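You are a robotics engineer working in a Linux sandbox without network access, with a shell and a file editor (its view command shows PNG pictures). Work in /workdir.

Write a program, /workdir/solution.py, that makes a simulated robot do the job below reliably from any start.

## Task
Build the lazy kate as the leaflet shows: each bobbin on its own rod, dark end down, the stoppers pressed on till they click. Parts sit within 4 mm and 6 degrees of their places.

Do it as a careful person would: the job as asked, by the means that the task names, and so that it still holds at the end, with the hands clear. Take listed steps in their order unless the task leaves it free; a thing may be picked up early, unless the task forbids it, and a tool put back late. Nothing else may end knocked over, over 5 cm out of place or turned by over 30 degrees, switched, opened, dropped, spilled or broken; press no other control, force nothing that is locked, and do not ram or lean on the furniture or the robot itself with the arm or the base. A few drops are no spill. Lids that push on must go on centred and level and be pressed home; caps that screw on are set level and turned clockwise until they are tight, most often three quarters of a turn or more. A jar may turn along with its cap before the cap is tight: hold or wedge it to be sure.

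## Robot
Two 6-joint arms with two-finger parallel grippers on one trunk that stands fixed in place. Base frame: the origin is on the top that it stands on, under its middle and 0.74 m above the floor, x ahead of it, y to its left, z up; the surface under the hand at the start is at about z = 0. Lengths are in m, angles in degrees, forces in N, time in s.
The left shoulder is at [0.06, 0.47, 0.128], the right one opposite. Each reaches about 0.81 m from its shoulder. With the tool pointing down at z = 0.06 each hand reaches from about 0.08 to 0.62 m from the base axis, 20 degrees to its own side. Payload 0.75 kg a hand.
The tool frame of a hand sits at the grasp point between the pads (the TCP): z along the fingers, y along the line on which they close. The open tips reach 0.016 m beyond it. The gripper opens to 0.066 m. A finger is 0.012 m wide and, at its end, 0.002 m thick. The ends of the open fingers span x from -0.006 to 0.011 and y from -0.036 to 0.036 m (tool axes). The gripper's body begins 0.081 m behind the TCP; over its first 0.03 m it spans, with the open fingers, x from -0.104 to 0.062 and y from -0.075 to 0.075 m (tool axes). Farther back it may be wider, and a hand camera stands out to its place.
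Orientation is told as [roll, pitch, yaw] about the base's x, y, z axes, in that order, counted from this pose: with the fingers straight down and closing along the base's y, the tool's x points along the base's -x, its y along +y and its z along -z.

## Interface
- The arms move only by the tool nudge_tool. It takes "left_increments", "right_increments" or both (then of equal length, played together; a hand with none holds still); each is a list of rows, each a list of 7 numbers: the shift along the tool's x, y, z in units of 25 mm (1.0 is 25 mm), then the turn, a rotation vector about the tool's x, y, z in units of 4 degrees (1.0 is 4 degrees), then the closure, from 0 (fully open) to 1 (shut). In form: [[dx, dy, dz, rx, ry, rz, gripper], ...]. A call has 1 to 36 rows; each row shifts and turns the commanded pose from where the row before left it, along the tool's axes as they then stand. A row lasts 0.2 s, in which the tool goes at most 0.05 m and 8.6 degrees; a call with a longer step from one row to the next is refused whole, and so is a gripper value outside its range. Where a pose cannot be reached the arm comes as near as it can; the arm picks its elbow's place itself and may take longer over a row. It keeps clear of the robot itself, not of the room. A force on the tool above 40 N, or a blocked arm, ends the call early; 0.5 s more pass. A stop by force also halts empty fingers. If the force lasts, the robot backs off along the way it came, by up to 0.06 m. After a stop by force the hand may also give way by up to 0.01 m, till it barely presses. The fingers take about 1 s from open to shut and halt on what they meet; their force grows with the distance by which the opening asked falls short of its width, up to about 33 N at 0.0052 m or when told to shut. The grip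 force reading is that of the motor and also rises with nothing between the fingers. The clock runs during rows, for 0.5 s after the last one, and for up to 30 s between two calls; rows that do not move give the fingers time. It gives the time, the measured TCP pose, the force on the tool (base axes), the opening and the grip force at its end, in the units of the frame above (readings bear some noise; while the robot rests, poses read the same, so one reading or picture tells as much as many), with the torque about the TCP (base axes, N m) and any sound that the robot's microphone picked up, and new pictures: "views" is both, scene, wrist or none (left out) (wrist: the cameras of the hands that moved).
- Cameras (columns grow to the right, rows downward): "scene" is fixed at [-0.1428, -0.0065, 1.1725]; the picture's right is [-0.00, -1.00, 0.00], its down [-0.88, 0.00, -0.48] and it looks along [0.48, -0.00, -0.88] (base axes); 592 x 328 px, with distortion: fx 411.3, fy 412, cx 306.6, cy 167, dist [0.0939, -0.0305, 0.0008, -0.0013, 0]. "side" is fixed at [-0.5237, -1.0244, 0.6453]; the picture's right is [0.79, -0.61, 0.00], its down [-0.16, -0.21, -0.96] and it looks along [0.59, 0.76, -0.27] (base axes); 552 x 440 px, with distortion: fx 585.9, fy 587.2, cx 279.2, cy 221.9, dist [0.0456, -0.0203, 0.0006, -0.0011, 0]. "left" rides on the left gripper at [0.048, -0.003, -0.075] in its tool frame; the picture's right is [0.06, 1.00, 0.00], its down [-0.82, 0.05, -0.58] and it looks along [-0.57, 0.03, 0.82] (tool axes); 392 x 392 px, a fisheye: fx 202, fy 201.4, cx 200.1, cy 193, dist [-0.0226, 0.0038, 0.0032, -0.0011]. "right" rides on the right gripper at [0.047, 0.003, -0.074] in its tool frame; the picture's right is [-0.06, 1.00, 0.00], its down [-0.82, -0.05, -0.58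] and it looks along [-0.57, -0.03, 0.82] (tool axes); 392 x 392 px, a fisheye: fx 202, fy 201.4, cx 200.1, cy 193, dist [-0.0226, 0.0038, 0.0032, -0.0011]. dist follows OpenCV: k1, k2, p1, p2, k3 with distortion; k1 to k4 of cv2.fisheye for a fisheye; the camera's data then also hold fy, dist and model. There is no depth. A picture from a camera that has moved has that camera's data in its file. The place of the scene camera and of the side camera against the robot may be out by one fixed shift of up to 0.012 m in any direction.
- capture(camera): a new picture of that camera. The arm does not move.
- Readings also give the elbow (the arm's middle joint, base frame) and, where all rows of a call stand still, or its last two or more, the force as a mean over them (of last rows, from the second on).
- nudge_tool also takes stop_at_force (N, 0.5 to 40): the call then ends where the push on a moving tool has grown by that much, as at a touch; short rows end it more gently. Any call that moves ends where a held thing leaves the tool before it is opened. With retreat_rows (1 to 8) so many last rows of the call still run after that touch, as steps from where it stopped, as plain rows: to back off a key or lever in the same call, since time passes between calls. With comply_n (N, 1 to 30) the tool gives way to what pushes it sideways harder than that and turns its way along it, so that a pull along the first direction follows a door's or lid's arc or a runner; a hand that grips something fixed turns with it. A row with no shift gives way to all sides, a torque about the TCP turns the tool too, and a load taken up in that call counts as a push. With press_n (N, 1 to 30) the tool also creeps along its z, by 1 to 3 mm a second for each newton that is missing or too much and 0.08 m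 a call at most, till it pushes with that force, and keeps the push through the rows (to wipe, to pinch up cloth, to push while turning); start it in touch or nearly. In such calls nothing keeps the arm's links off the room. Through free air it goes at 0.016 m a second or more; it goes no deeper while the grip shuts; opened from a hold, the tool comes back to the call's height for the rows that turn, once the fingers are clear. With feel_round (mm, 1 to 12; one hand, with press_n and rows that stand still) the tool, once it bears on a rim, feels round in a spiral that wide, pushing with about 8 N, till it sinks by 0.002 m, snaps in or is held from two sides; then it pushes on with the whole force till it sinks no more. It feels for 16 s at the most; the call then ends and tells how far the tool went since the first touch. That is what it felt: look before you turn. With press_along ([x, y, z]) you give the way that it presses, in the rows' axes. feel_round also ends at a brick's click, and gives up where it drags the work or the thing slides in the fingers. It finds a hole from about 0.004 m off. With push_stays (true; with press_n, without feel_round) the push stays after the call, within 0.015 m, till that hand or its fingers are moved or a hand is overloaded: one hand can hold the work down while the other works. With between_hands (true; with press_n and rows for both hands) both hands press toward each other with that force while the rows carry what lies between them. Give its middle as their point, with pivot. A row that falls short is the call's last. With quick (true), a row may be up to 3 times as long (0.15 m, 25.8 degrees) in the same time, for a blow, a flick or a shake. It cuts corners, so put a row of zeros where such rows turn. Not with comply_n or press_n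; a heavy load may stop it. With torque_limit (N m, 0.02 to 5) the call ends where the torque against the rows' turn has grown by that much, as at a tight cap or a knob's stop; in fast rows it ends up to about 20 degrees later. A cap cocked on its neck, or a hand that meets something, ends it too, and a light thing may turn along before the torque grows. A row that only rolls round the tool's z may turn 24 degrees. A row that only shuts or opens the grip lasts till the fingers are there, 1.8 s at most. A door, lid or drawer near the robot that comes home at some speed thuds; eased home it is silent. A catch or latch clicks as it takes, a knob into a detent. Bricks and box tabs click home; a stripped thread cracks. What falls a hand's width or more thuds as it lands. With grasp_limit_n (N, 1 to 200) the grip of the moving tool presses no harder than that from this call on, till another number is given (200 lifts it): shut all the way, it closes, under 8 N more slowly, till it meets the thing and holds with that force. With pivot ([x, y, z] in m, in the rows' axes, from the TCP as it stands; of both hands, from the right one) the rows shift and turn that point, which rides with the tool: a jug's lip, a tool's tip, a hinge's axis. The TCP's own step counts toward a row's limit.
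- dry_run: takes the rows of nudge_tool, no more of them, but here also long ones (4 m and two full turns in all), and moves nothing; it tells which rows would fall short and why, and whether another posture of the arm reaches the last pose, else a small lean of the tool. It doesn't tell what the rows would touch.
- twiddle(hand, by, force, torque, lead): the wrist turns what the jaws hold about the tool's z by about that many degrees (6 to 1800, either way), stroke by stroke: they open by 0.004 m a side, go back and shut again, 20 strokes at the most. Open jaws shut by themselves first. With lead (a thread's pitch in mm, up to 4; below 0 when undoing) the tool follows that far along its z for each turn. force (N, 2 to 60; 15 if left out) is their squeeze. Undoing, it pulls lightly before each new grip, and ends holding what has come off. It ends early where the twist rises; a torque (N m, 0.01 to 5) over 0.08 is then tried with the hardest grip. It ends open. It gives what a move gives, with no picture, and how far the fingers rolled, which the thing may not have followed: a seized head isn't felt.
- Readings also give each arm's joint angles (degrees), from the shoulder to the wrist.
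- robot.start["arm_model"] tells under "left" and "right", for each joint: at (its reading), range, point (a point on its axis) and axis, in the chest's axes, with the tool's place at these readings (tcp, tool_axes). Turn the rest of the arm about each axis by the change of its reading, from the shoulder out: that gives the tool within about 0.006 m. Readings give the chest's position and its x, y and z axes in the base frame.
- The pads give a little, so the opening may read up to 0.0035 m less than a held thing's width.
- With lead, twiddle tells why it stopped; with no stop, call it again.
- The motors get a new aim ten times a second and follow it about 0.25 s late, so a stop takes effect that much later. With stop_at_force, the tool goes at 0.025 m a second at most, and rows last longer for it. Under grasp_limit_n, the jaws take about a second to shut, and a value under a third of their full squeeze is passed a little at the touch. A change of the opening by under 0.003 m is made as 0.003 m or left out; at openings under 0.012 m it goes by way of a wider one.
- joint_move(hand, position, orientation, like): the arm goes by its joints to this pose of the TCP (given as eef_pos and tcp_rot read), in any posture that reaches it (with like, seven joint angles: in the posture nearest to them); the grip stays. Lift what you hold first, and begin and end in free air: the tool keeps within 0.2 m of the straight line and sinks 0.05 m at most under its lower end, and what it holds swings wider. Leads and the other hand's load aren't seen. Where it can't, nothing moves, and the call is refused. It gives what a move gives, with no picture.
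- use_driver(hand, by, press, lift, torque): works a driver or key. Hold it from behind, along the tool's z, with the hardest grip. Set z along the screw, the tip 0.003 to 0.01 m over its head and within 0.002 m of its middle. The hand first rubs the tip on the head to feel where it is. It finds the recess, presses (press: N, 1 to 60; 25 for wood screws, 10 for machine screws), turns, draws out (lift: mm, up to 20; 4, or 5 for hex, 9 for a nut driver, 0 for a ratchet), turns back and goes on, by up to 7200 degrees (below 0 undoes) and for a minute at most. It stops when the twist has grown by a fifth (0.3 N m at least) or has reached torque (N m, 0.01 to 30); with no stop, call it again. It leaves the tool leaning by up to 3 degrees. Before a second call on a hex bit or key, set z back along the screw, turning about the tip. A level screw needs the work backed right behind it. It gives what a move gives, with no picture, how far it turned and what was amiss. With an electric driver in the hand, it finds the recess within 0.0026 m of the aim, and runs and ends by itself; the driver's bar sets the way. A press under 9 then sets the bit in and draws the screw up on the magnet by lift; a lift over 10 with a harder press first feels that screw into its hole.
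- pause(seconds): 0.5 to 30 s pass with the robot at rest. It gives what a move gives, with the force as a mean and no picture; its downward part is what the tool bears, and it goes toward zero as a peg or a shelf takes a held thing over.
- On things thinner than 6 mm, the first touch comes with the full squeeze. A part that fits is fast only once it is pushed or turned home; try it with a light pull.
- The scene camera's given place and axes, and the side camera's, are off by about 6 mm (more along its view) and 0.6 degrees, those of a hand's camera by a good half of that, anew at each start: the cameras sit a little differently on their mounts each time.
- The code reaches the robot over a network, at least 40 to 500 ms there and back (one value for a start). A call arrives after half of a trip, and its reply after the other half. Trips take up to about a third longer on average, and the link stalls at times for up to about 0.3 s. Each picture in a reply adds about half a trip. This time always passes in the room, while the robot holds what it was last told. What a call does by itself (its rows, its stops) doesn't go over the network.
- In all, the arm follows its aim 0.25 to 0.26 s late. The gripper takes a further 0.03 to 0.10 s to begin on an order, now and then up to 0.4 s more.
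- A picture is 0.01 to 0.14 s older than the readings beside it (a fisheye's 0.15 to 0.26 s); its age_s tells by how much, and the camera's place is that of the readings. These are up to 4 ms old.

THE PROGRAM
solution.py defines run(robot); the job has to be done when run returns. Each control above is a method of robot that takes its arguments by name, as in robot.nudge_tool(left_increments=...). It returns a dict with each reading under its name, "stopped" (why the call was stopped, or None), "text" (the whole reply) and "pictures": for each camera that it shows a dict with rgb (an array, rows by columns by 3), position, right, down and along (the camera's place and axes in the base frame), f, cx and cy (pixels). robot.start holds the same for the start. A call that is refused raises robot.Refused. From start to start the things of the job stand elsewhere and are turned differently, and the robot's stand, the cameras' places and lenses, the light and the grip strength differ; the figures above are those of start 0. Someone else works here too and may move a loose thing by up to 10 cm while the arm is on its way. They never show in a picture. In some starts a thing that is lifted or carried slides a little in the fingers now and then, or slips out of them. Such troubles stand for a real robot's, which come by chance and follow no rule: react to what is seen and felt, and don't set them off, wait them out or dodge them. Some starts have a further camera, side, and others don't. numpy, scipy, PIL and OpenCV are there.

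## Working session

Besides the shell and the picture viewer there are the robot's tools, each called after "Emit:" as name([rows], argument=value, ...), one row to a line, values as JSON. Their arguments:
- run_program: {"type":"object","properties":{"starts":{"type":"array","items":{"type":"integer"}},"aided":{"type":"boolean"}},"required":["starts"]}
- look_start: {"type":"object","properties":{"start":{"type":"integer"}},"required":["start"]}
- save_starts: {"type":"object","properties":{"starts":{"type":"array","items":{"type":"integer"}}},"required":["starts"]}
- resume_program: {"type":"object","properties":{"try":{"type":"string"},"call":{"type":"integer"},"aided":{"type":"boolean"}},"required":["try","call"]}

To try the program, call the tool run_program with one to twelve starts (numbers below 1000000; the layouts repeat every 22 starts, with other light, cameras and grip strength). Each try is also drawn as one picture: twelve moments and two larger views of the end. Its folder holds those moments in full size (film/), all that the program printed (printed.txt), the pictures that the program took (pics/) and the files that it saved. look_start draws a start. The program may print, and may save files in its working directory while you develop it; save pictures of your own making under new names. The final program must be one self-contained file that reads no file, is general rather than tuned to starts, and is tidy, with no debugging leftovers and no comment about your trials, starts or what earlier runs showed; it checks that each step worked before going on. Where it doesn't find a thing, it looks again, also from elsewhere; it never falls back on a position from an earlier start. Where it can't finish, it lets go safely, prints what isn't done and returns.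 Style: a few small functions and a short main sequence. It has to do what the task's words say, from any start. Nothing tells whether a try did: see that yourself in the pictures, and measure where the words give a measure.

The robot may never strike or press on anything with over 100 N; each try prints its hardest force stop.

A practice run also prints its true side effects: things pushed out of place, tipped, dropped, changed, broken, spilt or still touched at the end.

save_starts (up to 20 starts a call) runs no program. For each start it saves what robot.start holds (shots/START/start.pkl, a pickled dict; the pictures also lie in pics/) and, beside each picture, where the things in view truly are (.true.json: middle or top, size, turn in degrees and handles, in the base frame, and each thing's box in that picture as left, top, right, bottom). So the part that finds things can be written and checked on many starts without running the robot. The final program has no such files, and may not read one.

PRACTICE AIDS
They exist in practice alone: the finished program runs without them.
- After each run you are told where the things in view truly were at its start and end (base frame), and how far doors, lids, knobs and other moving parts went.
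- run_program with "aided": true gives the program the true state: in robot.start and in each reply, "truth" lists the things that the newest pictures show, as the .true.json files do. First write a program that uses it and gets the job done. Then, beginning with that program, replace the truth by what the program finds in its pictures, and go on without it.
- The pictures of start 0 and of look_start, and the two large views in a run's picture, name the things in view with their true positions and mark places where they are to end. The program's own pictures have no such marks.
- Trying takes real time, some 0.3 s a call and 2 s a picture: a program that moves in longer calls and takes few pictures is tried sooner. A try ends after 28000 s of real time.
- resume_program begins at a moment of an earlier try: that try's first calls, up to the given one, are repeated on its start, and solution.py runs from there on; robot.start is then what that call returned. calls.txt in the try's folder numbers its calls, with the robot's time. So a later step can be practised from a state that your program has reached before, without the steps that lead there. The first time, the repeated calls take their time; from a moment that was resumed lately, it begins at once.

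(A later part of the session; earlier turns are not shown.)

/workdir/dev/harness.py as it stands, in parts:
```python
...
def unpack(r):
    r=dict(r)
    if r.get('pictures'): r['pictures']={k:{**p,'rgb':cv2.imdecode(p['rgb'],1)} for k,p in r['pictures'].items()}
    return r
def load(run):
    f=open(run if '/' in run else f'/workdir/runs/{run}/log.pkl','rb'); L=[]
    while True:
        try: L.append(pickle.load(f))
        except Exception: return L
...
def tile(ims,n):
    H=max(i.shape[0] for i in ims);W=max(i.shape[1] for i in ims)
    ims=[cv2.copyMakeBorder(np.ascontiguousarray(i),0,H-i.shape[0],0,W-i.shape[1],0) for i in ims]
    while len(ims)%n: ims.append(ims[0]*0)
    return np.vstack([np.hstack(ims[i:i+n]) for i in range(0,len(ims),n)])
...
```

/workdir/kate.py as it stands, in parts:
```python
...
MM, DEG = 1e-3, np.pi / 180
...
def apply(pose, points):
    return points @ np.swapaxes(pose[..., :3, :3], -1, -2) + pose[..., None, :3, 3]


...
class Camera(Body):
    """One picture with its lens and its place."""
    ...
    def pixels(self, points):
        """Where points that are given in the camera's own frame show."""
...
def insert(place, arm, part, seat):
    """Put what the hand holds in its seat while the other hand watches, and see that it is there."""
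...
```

```bash
cd /workdir; cat src/80_skills.py; cat dev/shim.py dev/states.py dev/harness.py
```

```text
# ---------------------------------------------------------------- planning

def strain(arm, tools):
    return .2 * norm(arm.inverse(tools)[..., [3, 5]], axis=-1)


def merits(place, arm, tools, opening, bodies, wanted=True):
    """How good it is to go through tools[0], tools[1] and so on, and to back off from the first; -inf without room."""
    rooms = np.full(tools.shape[1:-2], 2.5) * wanted
    for stage in [*tools, backed(tools[0], 25 * MM), backed(tools[0], 55 * MM)]:
        left = rooms >= place.least
        rooms[left] = np.minimum(rooms[left], place.room(arm, arm.inverse(stage[left]), opening, bodies))
    return np.where(rooms >= place.least, rooms - strain(arm, tools[0]), -np.inf)


def grip_merits(place, part, poses, ahead=(), wanted=(True, True)):
    """The merits for each arm, each grip and each turn about the part, with the part going through these poses."""
    tools = poses[:, None, None] @ TURNS @ part.kind.grips[:, None]
    return np.array([merits(place, arm, tools, part.kind.opening, [*place.scene(part), *ahead], np.reshape(grips, (-1, 1)))
                     for arm, grips in zip(place.arms, wanted)])


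def lifting(pose):
    return raised(pose, np.array([0, 25, 50]) * MM)


def sliding(seat, drop):
    return seat.pose(np.linspace(drop - seat.kind.depth, 30 * MM, 5))


def free_spots(place, part, count):
    """Poses in which the part would stand or lie on level ground, well clear of all else."""
    spots = apply(place.board.pose(), RANDOM.uniform((-.24, -.3, 0), (.07, .3, 0), (30 * count, 3)))
    postures = [np.eye(4)] * 12 * (part.kind is not RODS) + list(lying(12)) * (part.kind is not PADS)
    poses = frame(spots) @ RANDOM.choice(postures, len(spots)) @ frame(-UP * part.kind.height / 2)
    poses = at_rest(place, part.shape, poses)
    points = apply(poses, part.shape.outline(X)[0][::5])
    around = (points[:, :, None] + TURNS[::9, :3, 0] * 15 * MM).reshape(len(poses), -1, 3)
    clear = gap([place.base, place.fixtures[-1], *place.scene(part)[4:]], points).min(1) > 35 * MM
    return poses[clear & (np.ptp(floor_under(place, around), axis=1) == 0)][:count]


def plan(place, part, seat, ahead=()):
    """Merit, arm and grip to take the part to its seat, or else to a spot from which it can be taken there.

    With bodies that are still ahead, it is always taken to a spot which they will leave free.
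    """
    costs = part.kind.costs + RANDOM.normal(size=(2, len(part.kind.costs))) * .3 * part.failures
    here = grip_merits(place, part, lifting(part.pose()))
    there = np.max([grip_merits(place, part, sliding(seat, drop)).max(2) - 20 * drop for drop in part.kind.drops], 0)
    options = [(np.minimum(here.max(2), -np.inf if ahead else there) - costs, None)]
    if np.isneginf(options[0][0]).all() and np.isfinite(here).any():
        for spot in free_spots(place, part, 120):
            between = grip_merits(place, part, lifting(spot), ahead, np.isfinite(here.max(2)) | np.isfinite(there)).max(2)
            onward = max((np.minimum(between, there) - costs).max(), -9) - .7 * (lean(spot) > 1)
            apart = min(gap(place.scene(part)[4:] + [place.base], spot[None, :3, 3])[0], .12)
            options.append((np.minimum(here.max(2), between) - costs + onward + 8 * apart - 7, spot))
    merit, spot = max(options, key=lambda option: option[0].max())
    arm, grip = np.unravel_index(merit.argmax(), merit.shape)
    return merit.max(), place.arms[arm], TURNS[here[arm, grip].argmax()] @ part.kind.grips[grip], spot


def next_move(place, seats):
    """Part, seat, arm, grip and spot for the next move. Bobbins that the rods would wall in are fetched first."""
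    wishes = [(seat, [part for part in seat.parts if part.place is not None and not part.seat], ()) for seat in seats]
    for seat in place.steps[2] * (seats == place.steps[0]):
        bobbin, ahead = seat.parts[0], [place.columns]
        if bobbin.place is not None and grip_merits(place, bobbin, lifting(bobbin.pose()), ahead).max() < 1.3:
            wishes.insert(0, (seat, [bobbin], ahead))
    for place.least, (seat, parts, ahead) in itertools.product((1, .65, .35), wishes):
        plans = [(*plan(place, part, seat, ahead), part) for part in parts]
        merit, arm, grip, spot, part = max(plans, key=lambda option: option[0], default=[-np.inf] * 5)
        if merit > -np.inf:
            return part, seat, arm, grip, spot
    raise Trouble(f"no part for {seats[0].name} is found or can be reached")


# ---------------------------------------------------------------- handling parts

def pick(place, arm, part, grip):
    """Take the part with this grip, once a close look has shown that it lies as was thought."""
    place.park(place.other(arm))
    arm.closure, planned = 1 - part.kind.opening / OPEN, part.pose()
    place.travel(arm, backed(planned @ grip, 55 * MM))
    cameras = place.look([arm], part, scale=2)
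    if part.kind is STOPPERS:
        find_axis(place, part, cameras)
    if judge(place, part, cameras) < .4:
        part.place = part.carrier = None
    if drop_missing(place, cameras) or part.place is None or part.pose()[:3, 2] @ planned[:3, 2] < .94:
        raise Trouble(f"things are not as they were by the {part.name}")
    turns = np.einsum("nij,ij->n", (part.pose() @ TURNS)[:, :3, :3], planned[:3, :3])
    part.place = part.place @ TURNS[turns.argmax()]
    for distance in (25 * MM, 0):
        arm.move(backed(part.pose() @ grip, distance), 8 * MM)
        arm.learn_lag()
        place.look([arm], part)
    for _ in range(3):
        if norm((inv(part.pose() @ grip) @ arm.pose())[:3, 3]) < 2.5 * MM:
            break
        arm.run_in(part.pose() @ grip, -15 * MM * arm.pose()[:3, 2])
        arm.learn_lag(.7)
        place.look([arm], part)
    arm.grip(0, grasp_limit_n=part.kind.squeeze)
    if not .5 * part.kind.width < arm.width < part.kind.width + 3 * MM:
        raise Trouble(f"the {part.name} is not between the fingers")
    part.place, part.carrier, arm.load = inv(grip), arm, part
    arm.move(raised(arm.pose(), 50 * MM), 8 * MM)
    place.look([arm], part, scale=2)


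def aligned(arm, target):
    """The tool's pose that brings what it holds to the target with the least turn."""
    pose = arm.load.pose()
    turn = twist(np.r_[0, 0, 0, np.cross(pose[:3, 2], target[:3, 2])])
    return frame(target[:3, 3]) @ turn @ frame(-pose[:3, 3]) @ arm.pose()


def carry(place, arm, ways):
    """Bring what the hand holds to the top of the best of these ways down. Returns its number and the tool's poses."""
    part = arm.load
    tools = np.swapaxes(ways, 0, 1)[:, :, None] @ TURNS @ inv(part.place)
    merit = merits(place, arm, tools, part.kind.opening, place.scene(part)) - .5 * np.arange(len(ways))[:, None]
    if np.isneginf(merit).all():
        raise Trouble(f"there is no room to set the {part.name} down as it is held")
    way, turn = np.unravel_index(merit.argmax(), merit.shape)
    place.travel(arm, tools[-1, way, turn])
    return way, tools[::-1, way, turn]


def release(place, arm, pose, carrier=None):
    """Let go of the part, which then comes to rest in this pose, and back off."""
    part, arm.load = arm.load, None
    part.put(pose, carrier)
    arm.grip(part.kind.opening)
    arm.move(backed(arm.pose(), 55 * MM), 10 * MM)


def put_down(place, arm, spots):
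    part = arm.load
    spot = spots[carry(place, arm, np.array([lifting(spot) for spot in spots]))[0]]
    for height in (25 * MM, 8 * MM):
        place.look([arm], part)
        arm.move(aligned(arm, raised(spot, height)), 8 * MM)
        arm.learn_lag()
    place.look([arm], part)
    arm.move(aligned(arm, raised(spot, -1.5 * MM)), 4 * MM)
    release(place, arm, at_rest(place, part.shape, part.pose()[None])[0])
    place.look([arm], part, scale=2)


def thread(place, arm, part, seat):
    """Line the part up just above the mouth and lower it in."""
    height = 10 * MM
    for attempt in range(14):
        arm.run_in(aligned(arm, seat.pose(height)), 12 * MM * UP)
        place.look(place.arms, part, seat.host(), scale=.6)
        (aside, above), height = seat.offset(part), 4 * MM
        if aside > (.8 + .1 * attempt) * MM:
            arm.learn_lag(max(1 / (attempt + 1), .4))
            continue
        arm.learn_lag(1)
        arm.move(frame(-(above + 6 * MM) * seat.pose(0)[:3, 2]) @ arm.pose(), 3 * MM)
        place.look(place.arms, part, seat.host(), scale=.6)
        if seat.offset(part)[1] < -3 * MM:
            return
        arm.move(raised(arm.pose(), 8 * MM))
    raise Trouble(f"the {part.name} does not go in")


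def lower(place, arm, part, seat, drop):
    """Slide the part down till it is so far above its seat."""
    end = drop - part.kind.depth
    for _ in range(8):
        above = seat.offset(part)[1]
        if above < end + 2 * MM:
            return
        arm.move(aligned(arm, seat.pose(max(above - 35 * MM, end))), 6 * MM)
        place.look(place.arms, part, seat.host(), scale=.6)
    raise Trouble(f"the {part.name} does not slide down")


def insert(place, arm, part, seat):
    """Put what the hand holds in its seat while the other hand watches, and see that it is there."""
    way, tools = carry(place, arm, np.array([sliding(seat, drop) for drop in part.kind.drops]))
    place.watch(place.other(arm), arm, tools[::2], seat.pose(np.array([-12, -2, 5, 12]) * MM)[:, :3, 3])
    cameras = place.look(place.arms, part, seat.host(), scale=2)
    if part.kind is STOPPERS:
        find_hole(place, part, cameras)
    if lean(part.pose()) > 30 * DEG:
        raise Trouble(f"the {part.name} is held the wrong way up")
    clicks = place.clicks()
    thread(place, arm, part, seat)
    seat.part, part.seat = part, seat
    lower(place, arm, part, seat, part.kind.drops[way])
    release(place, arm, seat.pose(-part.kind.depth), place.base)
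    part.clicked = place.clicks() > clicks
    if judge(place, part, place.look(place.arms, part)) < .4:
        seat.part = part.seat = part.place = part.carrier = None
        raise Trouble(f"the {part.name} is not in its seat")


def press(place, stopper):
    """Push on the stopper's top with the shut fingertips, harder and harder, till it clicks."""
    def touching(height):
        return frame(stopper.middle() + UP * (STOPPERS.height / 2 + height))
    stances = np.array([tool((0, 0, 0), azimuth, tilt) @ frame(-FINGERTIP)
                        for azimuth in range(0, 360, 10) for tilt in (15, 25, 35)])
    tools = touching(np.array([[0], [.03]]))[:, None] @ stances
    merit = np.array([merits(place, arm, tools, 0, place.scene(stopper)) + np.tile((.4, .2, 0), 36) for arm in place.arms])
    best, stance = np.unravel_index(merit.argmax(), merit.shape)
    arm, stance, clicks = place.arms[best], stances[stance], place.clicks()
    place.park(place.other(arm))
    arm.closure = 1.
    place.travel(arm, touching(30 * MM) @ stance)
    for height in (15 * MM, 5 * MM):
        place.look([arm], stopper)
        arm.move(touching(height) @ stance, 6 * MM)
        arm.learn_lag()
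    place.look([arm], stopper)
    top = touching(0)
    for force in range(2, 31, 4):
        arm.move(top @ stance, 3 * MM, arm.yielding(-UP * force, top[:3, 3]))
        stopper.clicked = place.clicks() > clicks
        if stopper.clicked:
            break
    arm.move(raised(top, 30 * MM) @ stance, 4 * MM)
    if not stopper.clicked:
        raise Trouble("a stopper does not click")
from harness import *
import kate as K
from kate import *
class Still:
    Refused=Exception
    def __init__(s,S):
        import json
        s.start=pickle.load(open(f'/workdir/shots/{S}/start.pkl','rb')); s.truth=json.load(open(f'/workdir/shots/{S}/pics/000_scene.true.json'))['things']
    def joint_move(s,**k): raise Exception()
def spy(robot,out='spy.txt',pics='looks',dump='states.pkl'):
    """write truth next to the estimates, and keep pictures of the looks"""
    F=open(out,'w') if out else sys.stdout; state={}; D=open(dump,'wb') if dump else None
    if pics: os.makedirs(pics,exist_ok=True)
    def say(*a): print(f'[{robot.n} {robot.time:.0f}s]',*a,file=F,flush=True)
    def versus(p):
        if p.place is None: return p.name+' lost'
        t=near(robot.truth,p.name.split()[-1],p.middle()); s=f'{p.name} l{lean(p.pose())/DEG:.1f}'
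        return s+(f'/{t["tilt"]} e{(p.middle()-t["centre"])*1e3}' if t else '')
    old=Workplace.look; oldfit=K.fit
    def fit(*a,**k): state['fit']=r=oldfit(*a,**k); return r
    K.fit=fit
    def look(s,arms,*parts,**k):
        before=[a.pose() for a in arms]; oc=Arm.camera; shots={a:oc(a) for a in arms}; Arm.camera=lambda a:shots[a]
        if dump:
            for o in (s,*s.arms): o.robot=None
            replies=[a.reply for a in s.arms]
            for a in s.arms: a.reply=None
            pickle.dump((robot.n,s,arms,parts,k,[pack({'pictures':r['pictures']})['pictures'] if a in arms else None for a,r in zip(s.arms,replies)],robot.truth),D); D.flush()
            for o in (s,*s.arms): o.robot=robot
            for a,r in zip(s.arms,replies): a.reply=r
        try: cams=old(s,arms,*parts,**k)
        finally: Arm.camera=oc
        state['P']=s; f=state['fit']
        moved=' '.join('%.0f'%(norm(a.pose()[:3,3]-b[:3,3])*1e3) for a,b in zip(arms,before))
        extra=''
        if state.get('seat') and parts and isinstance(parts[0].carrier,Arm): extra=f"@{(inv(state['seat'].pose(0))@parts[0].pose())[:3,3]*1e3} F{parts[0].carrier.force}"
        say('  look',''.join(a.hand[0] for a in arms),'%d %.2f'%f,'d',moved,'; '.join(versus(p) for p in parts if isinstance(p,Part)),extra)
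        if pics: cv2.imwrite(f'{pics}/{robot.n:04d}.jpg',tile([show(c,s.scene(),s.scene(),1.5,f'{robot.n}') for c in cams],len(cams)))
        return cams
    Workplace.look=look
    def wrap(name,before=None,after=None):
        f=getattr(K,name)
        def g(*a,**k):
            if before: before(*a,**k)
            try: r=f(*a,**k)
            except Trouble as e:
                if not getattr(e,'told',0): say('TROUBLE in',name,e); e.told=1
                raise
            if after: after(r,*a,**k)
            return r
        setattr(K,name,g)
    def picking(P,arm,part,grip):
        state['seat']=None; t=part.pose()@grip; say('PICK',part.name,arm.hand,(part.middle()*1e3).round(),'grip %.0f az %.0f tilt %.0f'%(np.degrees(np.arccos(-grip[2,2])),heading(t[:3,2])/DEG,np.degrees(np.arccos(-t[2,2]))),'least',P.least)
    wrap('pick',picking,lambda r,P,arm,*a:say('  width',arm.width))
    wrap('insert',lambda P,arm,part,seat:(state.update(seat=seat),say('INSERT',seat.name)),lambda r,P,arm,part,seat:say('SEATED',brief(near(robot.truth,part.name.split()[-1],part.middle())),part.clicked))
    wrap('carry',None,lambda r,P,arm,ways:say('  way',r[0],'az %.0f'%(heading(r[1][0][:3,2])/DEG)))
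    wrap('put_down',lambda P,arm,spots:(state.update(seat=None),say('PUT',arm.load.name,(spots[0][:3,3]*1e3).round(),round(lean(spots[0])/DEG))))
    wrap('press',lambda P,s:say('PRESS'),lambda r,P,s:say('PRESSED'))
    wrap('survey',lambda P:say('SURVEY'),lambda r,P:say('  found','; '.join(versus(p) for p in P.kit if not p.seat)))
    wrap('next_move'); wrap('let_go'); wrap('find_board',None,lambda r,P,pic:say('board',r,P.board.place[:2,3]*1e3))
    wrap('locate',None,lambda r,P,p,*a:say('  locate %.2f'%r,versus(p)))
    def judged(r,P,p,cams):
        if sys._getframe(2).f_code.co_name!='locate': say('  judge %.2f'%r,'shows %.2f %.2f'%shows(P,p,cams))
    wrap('judge',None,judged)
    wrap('drop_missing',lambda P,cams:say('  stock',' '.join('%s %.2f/%.1f'%(p.name[:2],*s) for p in P.parts() if not p.seat and (s:=shows(P,p,cams))[1]>.1)))
    oy=Arm.yielding
    def yielding(s,force,point): say('  push',-force[2],'F',s.force); return oy(s,force,point)
    Arm.yielding=yielding
    return state
def dev_run(robot,past=None,upto=10**9):
    import traceback
    robot=Proxy(robot,past,upto); spy(robot)
    try: K.run(robot)
    except Exception: traceback.print_exc(limit=-3,file=sys.stdout)
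    print('calls',robot.n,'time',robot.time)
"""replay a run with the code it used; writes spy2.txt and states.pkl"""
import sys,os,shutil,importlib.util
RUN=sys.argv[1]; os.chdir("/workdir/runs/"+RUN)
spec=importlib.util.spec_from_file_location('kate','kate_used.py'); m=importlib.util.module_from_spec(spec); sys.modules['kate']=m; spec.loader.exec_module(m)
sys.path.insert(0,'/workdir/dev')
from shim import *
robot=Proxy(None,RUN,int(sys.argv[2]) if sys.argv[2:] else 10**9); spy(robot,'spy2.txt',None)
try: K.run(robot)
except (End,Trouble): pass
print(RUN,robot.n)
"""logging proxy, replay and drawing for development"""
import sys,pickle,re,time,os; sys.path[:0]=['/workdir','/workdir/dev']
import numpy as np,cv2
np.set_printoptions(precision=1,suppress=True,linewidth=200)
def pack(r):
    r=dict(r)
    if r.get('pictures'): r['pictures']={k:{**p,'rgb':cv2.imencode('.png',np.asarray(p['rgb']),[cv2.IMWRITE_PNG_COMPRESSION,1])[1]} for k,p in r['pictures'].items()}
    return r
def unpack(r):
    r=dict(r)
    if r.get('pictures'): r['pictures']={k:{**p,'rgb':cv2.imdecode(p['rgb'],1)} for k,p in r['pictures'].items()}
    return r
def load(run):
    f=open(run if '/' in run else f'/workdir/runs/{run}/log.pkl','rb'); L=[]
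    while True:
        try: L.append(pickle.load(f))
        except Exception: return L
class End(BaseException): pass
class Refused(Exception): pass
class Proxy:
    """logs to log.pkl; the first `upto` calls come from the log of run `past`"""
    def __init__(s,robot=None,past=None,upto=10**9):
        s.robot=robot; s.wall=[]; s.n=0; s.past=load(past)[:upto+1] if past else []; s.Refused=robot.Refused if robot else Refused
        s.start=unpack(s.past[0][2]) if past else robot.start; s.truth=s.start.get('truth',[]); s.time=0
        s.f=open('log.pkl','wb') if robot else None; s.write('start',{},s.start); s.on_live=None
    def write(s,*e):
        if s.f: pickle.dump((e[0],e[1],pack(e[2]) if isinstance(e[2],dict) else e[2]),s.f); s.f.flush()
    def __getattr__(s,name):
        def call(**k):
            s.n+=1
            if s.n<len(s.past):
                nm,k0,r=s.past[s.n]
                if nm!=name or set(k0)!=set(k): print('REPLAY DIVERGES at',s.n,nm,list(k0),name,list(k)); raise End()
                k=k0; r=unpack(r) if isinstance(r,dict) else r
            elif not s.robot: raise End()
            else:
                t=time.time()
                try: r=getattr(s.robot,name)(**k); s.wall.append((time.time()-t,r.get('time',s.time)-s.time,len(r.get('pictures') or ())))
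                except s.robot.Refused as e: r=str(e)
            s.write(name,k,r)
            if isinstance(r,str): print('REFUSED',name,r[:200]); raise s.Refused(r)
            if r.get('truth'): s.truth=r['truth']
            s.time=r.get('time',s.time); return r
        return call
def said(text): return [l for l in text.split('\n') if l and not re.match(r'(left|right)_|time|chest|(left|right) joints',l)]
def near(truth,name,p):
    L=[t for t in truth if name in t['name']]; return min(L,key=lambda t:np.linalg.norm(np.array(t['centre'])-p)) if L else None
def brief(t): return t and (t['centre'],t['tilt'],t['foot_top_z'])
def tile(ims,n):
    H=max(i.shape[0] for i in ims);W=max(i.shape[1] for i in ims)
    ims=[cv2.copyMakeBorder(np.ascontiguousarray(i),0,H-i.shape[0],0,W-i.shape[1],0) for i in ims]
    while len(ims)%n: ims.append(ims[0]*0)
    return np.vstack([np.hstack(ims[i:i+n]) for i in range(0,len(ims),n)])
def show(cam,bodies,scene,s=2,text='',col=(0,0,255),extra=()):
    import kate as K
    im=cv2.resize((255*cam.rgb[...,::-1]**.8).astype(np.uint8),None,fx=s,fy=s,interpolation=cv2.INTER_CUBIC)
    items=[]
    for b in bodies:
        P=K.apply(b.pose(),b.shape.outline((K.inv(b.pose())@cam.pose())[:3,3])[0]); u,ok=cam.sees(P,scene); items.append((u[ok],col))
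    for P,c in extra: items.append((cam.pixels(K.apply(K.inv(cam.pose()),P)),c))
    for U,c in items:
        for u in U:
            if np.all(np.abs(u)<2000): cv2.circle(im,tuple(int(round(x*16)) for x in (u+0.5)*s-0.5),int(6*s),c,-1,cv2.LINE_AA,4)
    cv2.putText(im,text,(3,14),0,.5,(0,255,255),1); return im
def timing(p):
    W=np.array(p.wall); c=np.linalg.lstsq(np.c_[np.ones(len(W)),W[:,1:]],W[:,0],rcond=None)[0]; print('wall %.0f s: per call %.2f, per sim s %.2f, per picture %.2f; pictures %d'%(W[:,0].sum(),*c,W[:,2].sum()))
```

View /workdir/start0/pics/000_scene.png

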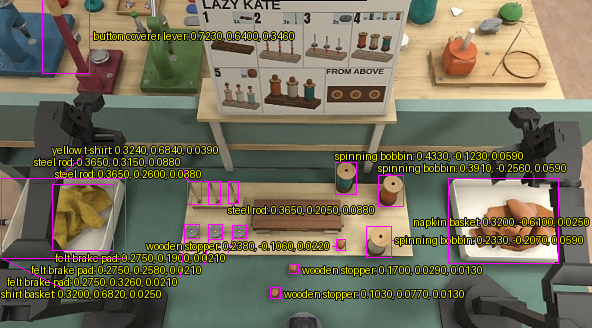

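```bash
cd /workdir; ls runs/017_start7 runs/017_start20; head -c 7000 runs/017_start7/spy.txt; ls dev
```

```text
runs/017_start20:
calls.txt
film
film.png
kate_used.py
log.pkl
looks
pics
printed.txt
solution.py
spy.txt
spy2.txt
states.pkl

runs/017_start7:
calls.txt
film
film.png
kate_used.py
log.pkl
looks
pics
printed.txt
solution.py
spy.txt
spy2.txt
states.pkl
[2 2s] board True [334.9  57.9]
[5 12s] board True [334.7  58.2]
[5 12s] SURVEY
[7 16s]   look lr 1652 0.61  
[8 16s]   stock fe 0.44/1.0 fe 0.44/1.1 fe 0.45/1.1
[10 22s]   look l 723 0.73  
[13 31s]   look r 1144 0.60  
[14 36s]   locate 0.21 grey bobbin l20.7/0 e[-241.2 -180.7   -3.4]
[14 36s]   locate 0.14 teal bobbin l14.2/0 e[-243.3 -184.3   -4.6]
[14 36s]   locate 0.18 orange bobbin l18.9/0 e[-242.6 -182.6   -3.7]
[14 36s]   locate 0.19 stopper l90.3/0 e[ 51.3 131.1  27.6]
[14 36s]   locate 0.19 stopper l90.3/0 e[ 51.4 130.9  27.5]
[14 36s]   locate 0.19 stopper l90.3/0 e[ 51.3 131.2  27.8]
[16 50s]   look l 996 0.67  
[19 60s]   look r 348 0.69  
[20 64s]   locate 0.22 grey bobbin l88.7/0 e[-237.3 -197.1  -27.5]
[20 64s]   locate 0.20 teal bobbin l91.1/0 e[-242.  -187.9  -29. ]
[20 64s]   locate 0.32 orange bobbin l15.8/0 e[-236.5 -175.9   -4.5]
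[20 64s]   locate 0.14 stopper l89.9/0 e[  8.6 -10.8  -1.7]
[20 64s]   locate 0.12 stopper l89.9/0 e[  8.7 -11.1  -2.5]
[20 64s]   locate 0.14 stopper l89.9/0 e[  8.6 -10.8  -1.7]
[22 82s]   look l 908 0.64  
[25 95s]   look r 528 0.61  
[26 101s]   locate 0.24 grey bobbin l21.3/0 e[-230.7 -174.2   -3.6]
[26 101s]   locate 0.24 teal bobbin l7.9/0 e[-237.3 -181.2   -5.7]
[26 101s]   locate 0.25 orange bobbin l9.5/0 e[-233.7 -178.2   -5.6]
[26 101s]   locate -0.06 stopper l89.9/0 e[  9.  -10.7  -3.2]
[26 101s]   locate -0.06 stopper l89.9/0 e[  9.3 -10.9  -3.5]
[26 101s]   locate -0.06 stopper l89.9/0 e[  8.9 -10.7  -2.9]
[28 120s]   look l 999 0.65  
[31 129s]   look r 1046 0.54  
[32 133s]   locate 0.33 grey bobbin l19.6/0 e[-241.5 -189.1   -4.7]
[32 133s]   locate 0.28 teal bobbin l16.1/0 e[-234.2 -180.9   -4.6]
[32 133s]   locate 0.22 orange bobbin l94.6/0 e[-262.5 -204.1  -29.8]
[32 133s]   locate -0.06 stopper l90.0/0 e[ -64.4 -390.1  -10.6]
[32 133s]   locate -0.05 stopper l90.0/0 e[ -64.4 -390.2  -10.8]
[32 133s]   locate -0.06 stopper l90.0/0 e[ -64.4 -390.3  -10.7]
[34 154s]   look l 848 0.68  
[37 164s]   look r 156 0.42  
[38 169s]   locate 0.17 grey bobbin l11.5/0 e[-234.  -174.1   -5.4]
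[38 169s]   locate 0.30 teal bobbin l77.0/0 e[-237.7 -198.6  -21. ]
[38 169s]   locate 0.16 orange bobbin l90.6/0 e[-239.1 -190.8  -29.9]
[38 169s]   locate -0.00 stopper l90.1/0 e[-108.1 -381.8  -12.1]
[38 169s]   locate -0.00 stopper l90.1/0 e[ -99.9 -389.8  -12.4]
[38 169s]   locate 0.00 stopper l90.1/0 e[ -99.1 -390.9  -12. ]
[38 169s]   found rod l0.0/0 e[ 10.8 -12.   -0. ]; rod l0.0/0 e[ 11.1 -12.   -0. ]; rod l0.0/0 e[ 11.5 -12.   -0. ]; felt pad l0.0/0 e[ 10.7 -11.5  -0. ]; felt pad l0.0/0 e[ 11.1 -11.5  -0. ]; felt pad l0.0/0 e[ 11.5 -11.5  -0. ]; grey bobbin lost; teal bobbin lost; orange bobbin lost; stopper lost; stopper lost; stopper lost
[38 169s] PICK rod left [376. 243.  88.] grip 45 az 10 tilt 45 least 1
[40 196s]   look l 484 0.64 rod l1.1/0 e[  9.1 -12.1  -0.2] 
[40 196s]   judge 0.65 shows 0.30 0.00
[40 196s]   stock fe 0.42/0.3
[42 200s]   look l 367 0.64 rod l1.1/0 e[  8.9 -12.4  -0.4] 
[44 203s]   look l 348 0.60 rod l1.1/0 e[  8.7 -12.7  -0.7] 
[47 209s]   look l 419 0.59 rod l0.9/0 e[  9.5 -12.9   1. ] 
[47 209s]   width 0.0066
[47 209s] INSERT the right rod
[48 214s]   way 0 az -41
[51 222s]   look lr 913 0.51 rod l0.7/1 e[  8.8 -13.2  -0.5] @[-0.4 -0.7 27.5] F[-0.7  0.9 -0.2]
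[54 229s]   look lr 868 0.53 rod l1.0/2 e[  8.7 -12.4   0.6] @[-0.4  2.2 10.6] F[-0.5  1.3 -0.1]
[57 235s]   look lr 815 0.53 rod l0.2/1 e[  8.5 -12.6   0.1] @[-0.8 -0.3  5.1] F[ 0.7 -0.2  1. ]
[60 240s]   look lr 813 0.51 rod l0.1/1 e[  9.1 -12.3   0.8] @[-0.1  0.3 -5.2] F[0.4 0.6 0.4]
[63 244s]   look lr 805 0.46 rod l0.8/1 e[  9.7 -10.3   3.6] @[  2.3   3.  -17.4] F[0.1 0.2 2.3]
[66 247s]   look lr 831 0.45 rod l0.9/2 e[  9.9 -10.3   3.3] @[  1.3   2.5 -18.7] F[-1.8  7.6  2.9]
[70 254s]   look lr 896 0.54 rod l0.7/0 e[  8.9 -12.9   0.6] 
[70 254s]   judge 0.46 shows 0.30 0.00
[70 254s] SEATED ([0.325, -0.015, 0.092], 0, [0.017, 0.167]) False
[70 254s] PICK rod left [376. 298.  88.] grip 45 az 10 tilt 45 least 1
[73 266s]   look l 353 0.69 rod l1.2/0 e[  9.1 -12.6   0.2] 
[73 266s]   judge 0.65 shows 0.30 0.00
[73 266s]   stock fe 0.45/0.2 fe 0.38/0.2
[75 269s]   look l 279 0.65 rod l1.2/0 e[  8.8 -12.9  -0.1] 
[77 273s]   look l 255 0.61 rod l1.0/0 e[  8.8 -13.1  -0.5] 
[80 278s]   look l 280 0.64 rod l0.4/0 e[  9.  -13.2   2.7] 
[80 278s]   width 0.0066
[80 278s] INSERT the middle rod
[82 289s]   way 0 az -80
[86 302s]   look lr 911 0.58 rod l0.1/0 e[  9.2 -13.6   0.2] @[ 2.   1.1 28.2] F[-0.8  0.  -0.5]
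[89 308s]   look lr 916 0.58 rod l0.1/0 e[  9.6 -13.    1.1] @[ 0.   0.5 13.1] F[-0.5  0.   1.9]
[92 313s]   look lr 879 0.57 rod l0.4/0 e[ 10.2 -13.3   1.3] @[ 0.2 -0.1 -5.7] F[0.7 0.  1.1]
[95 318s]   look lr 812 0.55 rod l0.5/0 e[  9.5 -12.9   1. ] @[  0.6  -1.  -21. ] F[0.7 1.  3.5]
[99 324s]   look lr 914 0.63 rod l0.1/0 e[  9.8 -13.    0.5] 
[99 324s]   judge 0.64 shows 0.30 0.00
[99 324s] SEATED ([0.325, 0.07, 0.092], 0, [0.017, 0.167]) False
[99 324s] PICK rod left [376. 353.  88.] grip 45 az -50 tilt 45 least 1
[103 343s]   look l 838 0.56 rod l2.3/0 e[ 9.6 -9.6 -0.2] 
[103 343s]   judge 0.72 shows 0.30 0.00
[103 343s]   stock fe 0.27/0.6 fe 0.32/0.9 fe 0.46/0.6
[105 347s]   look l 762 0.57 rod l1.6/0 e[  9.9 -10.1  -0.6] 
[107 350s]   look l 685 0.50 rod l1.0/0 e[ 10.  -10.6  -0.9] 
[110 356s]   look l 743 0.61 rod l1.4/1 e[ 10.6 -10.9   0.3] 
[110 356s]   width 0.0066
[110 356s] INSERT the left rod
[111 364s]   way 0 az -9
[115 377s]   look lr 1012 0.60 rod l0.5/1 e[ 10.4 -11.6   0.3] @[ 1.2  0.4 32.3] F[ 1.  -0.5  0. ]
[118 383s]   look lr 972 0.62 rod l0.2/0 e[  9.9 -12.1  -0.1] @[ 0.5  0.1 13.9] F[-0.7 -0.1  0.7]
[121 389s]   look lr 965 0.60 rod l0.4/0 e[  9.9 -11.4   0.7] @[ 0.9 -0.5 -5.3] F[ 0.1 -0.1  0.5]
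[124 393s]   look lr 923 0.58 rod l0.6/0 e[  9.7 -11.9   0.8] @[  1.1  -0.5 -19.2] F[-0.8  0.   0.8]
[128 400s]   look lr 1122 0.61 rod l0.2/0 e[ 10.3 -12.1   0.8] 
[128 400s]   judge 0.55 shows 0.30 0.00
[128 400s] SEATED ([0.325, 0.155, 0.092], 0, [0.017, 0.167]) False
[128 400s] PICK felt pad left [287. 365.  21.] grip 55 az -110 tilt 55 least 1
[133 428s]   look l 849 0.47 felt pad l0.5/0 e[ 10.1 -13.9  -0.6] 
[133 428s]   judge 0.56 shows 0.25 0.60
[133 428s]   stock fe 0.16/0.4 fe 0.19/0.5 fe 0.25/0.6
[135 432s]   look l 671 0.49 felt pad l0.6/0 e[  9.6 -14.4  -0.6] 
[137 435s]   look l 497 0.40 felt pad l0.5/0 e[ 10.1 -13.7  -0.3] 
[140 442s]   look l 644 0.50 felt pad l5.4/0 e[  9.7 -14.2  -2.3] 
[140 442s]   width 0.0336
[140 442s] INSERT the right felt pad
[143 461s]   way 0 az -10
[146 468s]   look lr 957 0.63 felt pad l0.8/6 e[ 11.2 -11.6  -2.1]; rod l0.4/0 e[  8.9 -11.6   0.6] @[ 1.9 -0.4 30.3] F[-0.5  1.6  0.9]
[149 474s]   look lr 983 0.61 felt pad l0.7/6 e[ 11.9 -12.3  -1.7]; rod l0.4/0 e[  8.9 -11.6   0.4] @[ 0.3 -0.2 11.9] F[ 0.5 -0.7  2. ]
[152 480s]   look lr 940 0.61 felt pad l0.8/6 e[ 11.1 -11.8  -1.9]; rod l0.4/0 e[  9.7 -11.8   0.4] @[-0.3 -0.3 -5.3] F[-0.8  0.4  1.5]
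[155 485s]   __pycache__
arm.py
cal.py
det.py
det1.py
det2.py
det3.py
det4.py
det5.py
det6.py
det7.py
det8.py
eng.py
err.pkl
exp.py
geo.py
harness.py
lg.py
p1.py
p2.py
p3.py
parts.py
plot.py
r1.py
s014.py
shim.py
states.py
t1.py
t10.py
t2.py
t3.py
t4.py
t5.py
t6.py
t7.py
t8.py
t9.py
```

```bash
cd /workdir; sed -n '/PICK/,$p' runs/017_start20/spy.txt | head -24 | cut -c1-170; ls runs/017_start20/looks | head -30 | tr '\n' ' '; python3 - <<'E'
import cv2,glob
import sys; sys.path.insert(0,'dev')
from harness import tile
f=sorted(glob.glob('runs/017_start7/looks/*.jpg'))
ims=[cv2.imread(x) for x in f if x[-8:-4] in('0057','0149')]
cv2.imwrite('v/a.jpg',tile(ims,1))
E
```

```text
[38 161s] PICK rod left [374. 250.  88.] grip 45 az 10 tilt 45 least 1
[40 186s]   look l 422 0.66 rod l1.0/0 e[ 7.2 -5.1 -0.1] 
[40 186s]   judge 0.78 shows 0.30 0.00
[40 186s]   stock fe 0.91/0.2
[42 190s]   look l 342 0.66 rod l1.1/0 e[ 6.9 -5.5 -0.4] 
[44 193s]   look l 318 0.63 rod l1.0/0 e[ 6.8 -5.7 -0.7] 
[47 198s]   look l 352 0.63 rod l0.2/0 e[ 7.2 -6.4  2.1] 
[47 198s]   width 0.007
[47 198s] INSERT the right rod
[49 208s]   way 0 az -80
[53 219s]   look lr 555 0.61 rod l1.8/1 e[ 8.7 -4.7  3.7] @[ 1.8  3.6 31.7] F[-1.1  0.3  1.2]
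[56 225s]   look lr 564 0.60 rod l0.1/1 e[ 8.8 -4.3  4.8] @[ 0.5  0.9 10.8] F[-0.3  0.   0.8]
[59 231s]   look lr 555 0.58 rod l0.3/2 e[ 8.3 -3.8  4.3] @[-0.3  0.3  4.3] F[0.2 0.5 1.4]
[62 235s]   look lr 551 0.57 rod l1.0/1 e[ 8.5 -3.9  4.4] @[ 0.7 -1.9  4.4] F[-0.2  1.5 10.1]
[66 242s]   look lr 548 0.57 rod l0.5/1 e[ 9.2 -3.8  4.3] @[0.5 0.5 4.3] F[1.3 0.1 4. ]
[69 246s]   look lr 557 0.59 rod l2.0/0 e[ 9.1 -3.9  4.2] @[ 0.8 -0.6  4.2] F[-0.7  1.9 10.6]
[73 253s]   look lr 548 0.60 rod l0.1/2 e[ 9.  -3.5  4. ] @[ 0.3 -0.   4. ] F[0.7 0.1 4.4]
[76 257s]   look lr 552 0.59 rod l0.5/1 e[ 8.8 -3.6  3.8] @[ 0.9 -1.3  3.8] F[-1.   2.2 10.4]
[80 264s]   look lr 555 0.60 rod l0.4/2 e[ 9.5 -2.6  3.7] @[-0.2  0.5  3.7] F[ 0.6 -0.9  4.3]
[83 268s]   look lr 551 0.60 rod l0.7/1 e[ 9.4 -3.   3.8] @[ 0.2 -0.5  3.8] F[-0.2  1.2  9.2]
[87 275s]   look lr 549 0.60 rod l0.1/2 e[ 8.9 -2.9  3.8] @[1.1 0.8 3.8] F[-0.2  0.9  4. ]
[90 281s]   look lr 547 0.60 rod l0.5/2 e[ 9.2 -3.2  3.7] @[-0.2  0.7  3.7] F[0.5 0.1 1.7]
[93 285s]   look lr 554 0.59 rod l1.1/1 e[ 9.1 -3.   5.1] @[ 0.8 -1.1  5.2] F[-2.7  3.1  9. ]
[97 292s]   look lr 552 0.60 rod l0.3/2 e[ 9.5 -3.6  5. ] @[ 0.8 -1.3  5. ] F[0.3 1.1 3.5]
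0007.jpg 0010.jpg 0013.jpg 0016.jpg 0019.jpg 0022.jpg 0025.jpg 0028.jpg 0031.jpg 0034.jpg 0037.jpg 0040.jpg 0042.jpg 0044.jpg 0047.jpg 0053.jpg 0056.jpg 0059.jpg 0062.jpg 0066.jpg 0069.jpg 0073.jpg 0076.jpg 0080.jpg 0083.jpg 0087.jpg 0090.jpg 0093.jpg 0097.jpg 0100.jpg 
```

View /workdir/v/a.jpg

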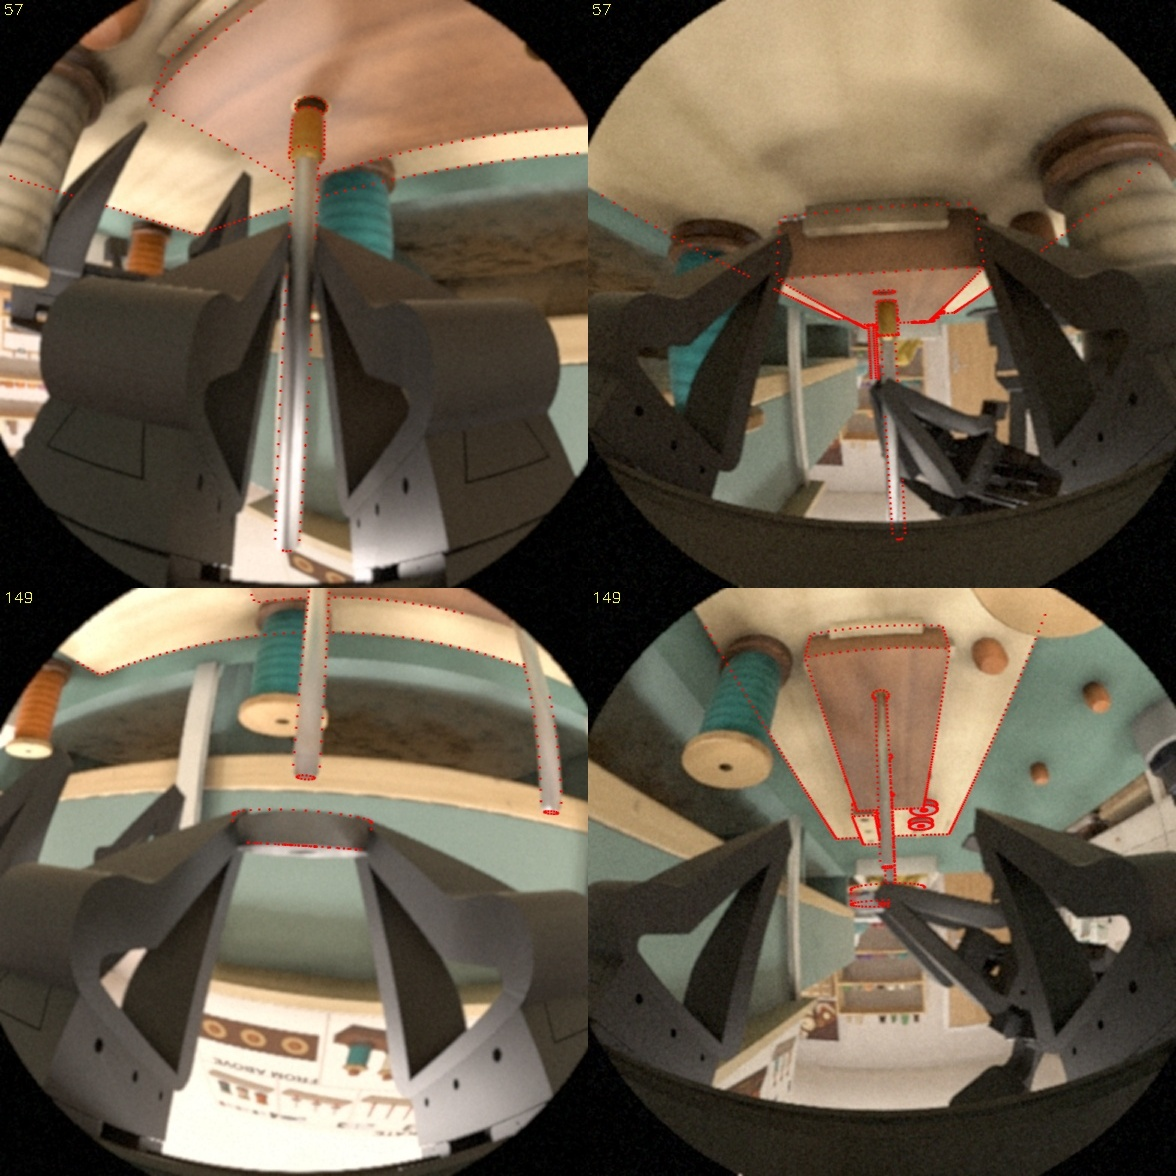

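```bash
cd /workdir; cat > dev/st.py <<'E'
"""load the states dumped before each look"""
from shim import *
def states(run,want=None):
    f=open(f'/workdir/runs/{run}/states.pkl','rb')
    while True:
        try: n,P,arms,parts,k,pics,truth=pickle.load(f)
        except EOFError: return
        if want and not want(n): continue
        shots={a:unpack({'pictures':p})['pictures'][a.hand] for a,p in zip(P.arms,pics) if p}
        yield n,P,arms,parts,k,shots,truth
E
cat > dev/m1.py <<'E'
from st import *
OUT=[(-28,7,-60),(-.8,0,15.8),(8.9,0,15.8),(8.9,2.4,15.8),(18,22.3,-30),(21,23,-33),(21,47,-33),(22,47,-48),(18,50,-60),(18,90,-70),(0,50,-80),(-28,7,-80)]
ims=[]
for run,ns in (('017_start7',(40,57,149)),('017_start20',(53,))):
  for n,P,arms,parts,k,shots,truth in states(run,lambda n:n in ns):
    for a,p in shots.items():
        c=Camera(p); im=cv2.resize((255*c.rgb[...,::-1]**.6).astype(np.uint8),None,fx=1,fy=1)
        for side in (-1,1):
            Q=np.array([(x,side*(a.width/MM/2+y),z) for x,y,z in OUT])*MM
            D=np.linspace(Q[:-1],Q[1:],8,axis=1).reshape(-1,3)
            cv2.polylines(im,[np.rint(c.pixels(apply(inv(a.mount),D))).astype(np.int32)],True,(0,0,255))
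        ims.append(im)
cv2.imwrite('/workdir/v/a.jpg',tile(ims[:6],3))
E
cd dev; python3 m1.py
```

```text
(no output)
```

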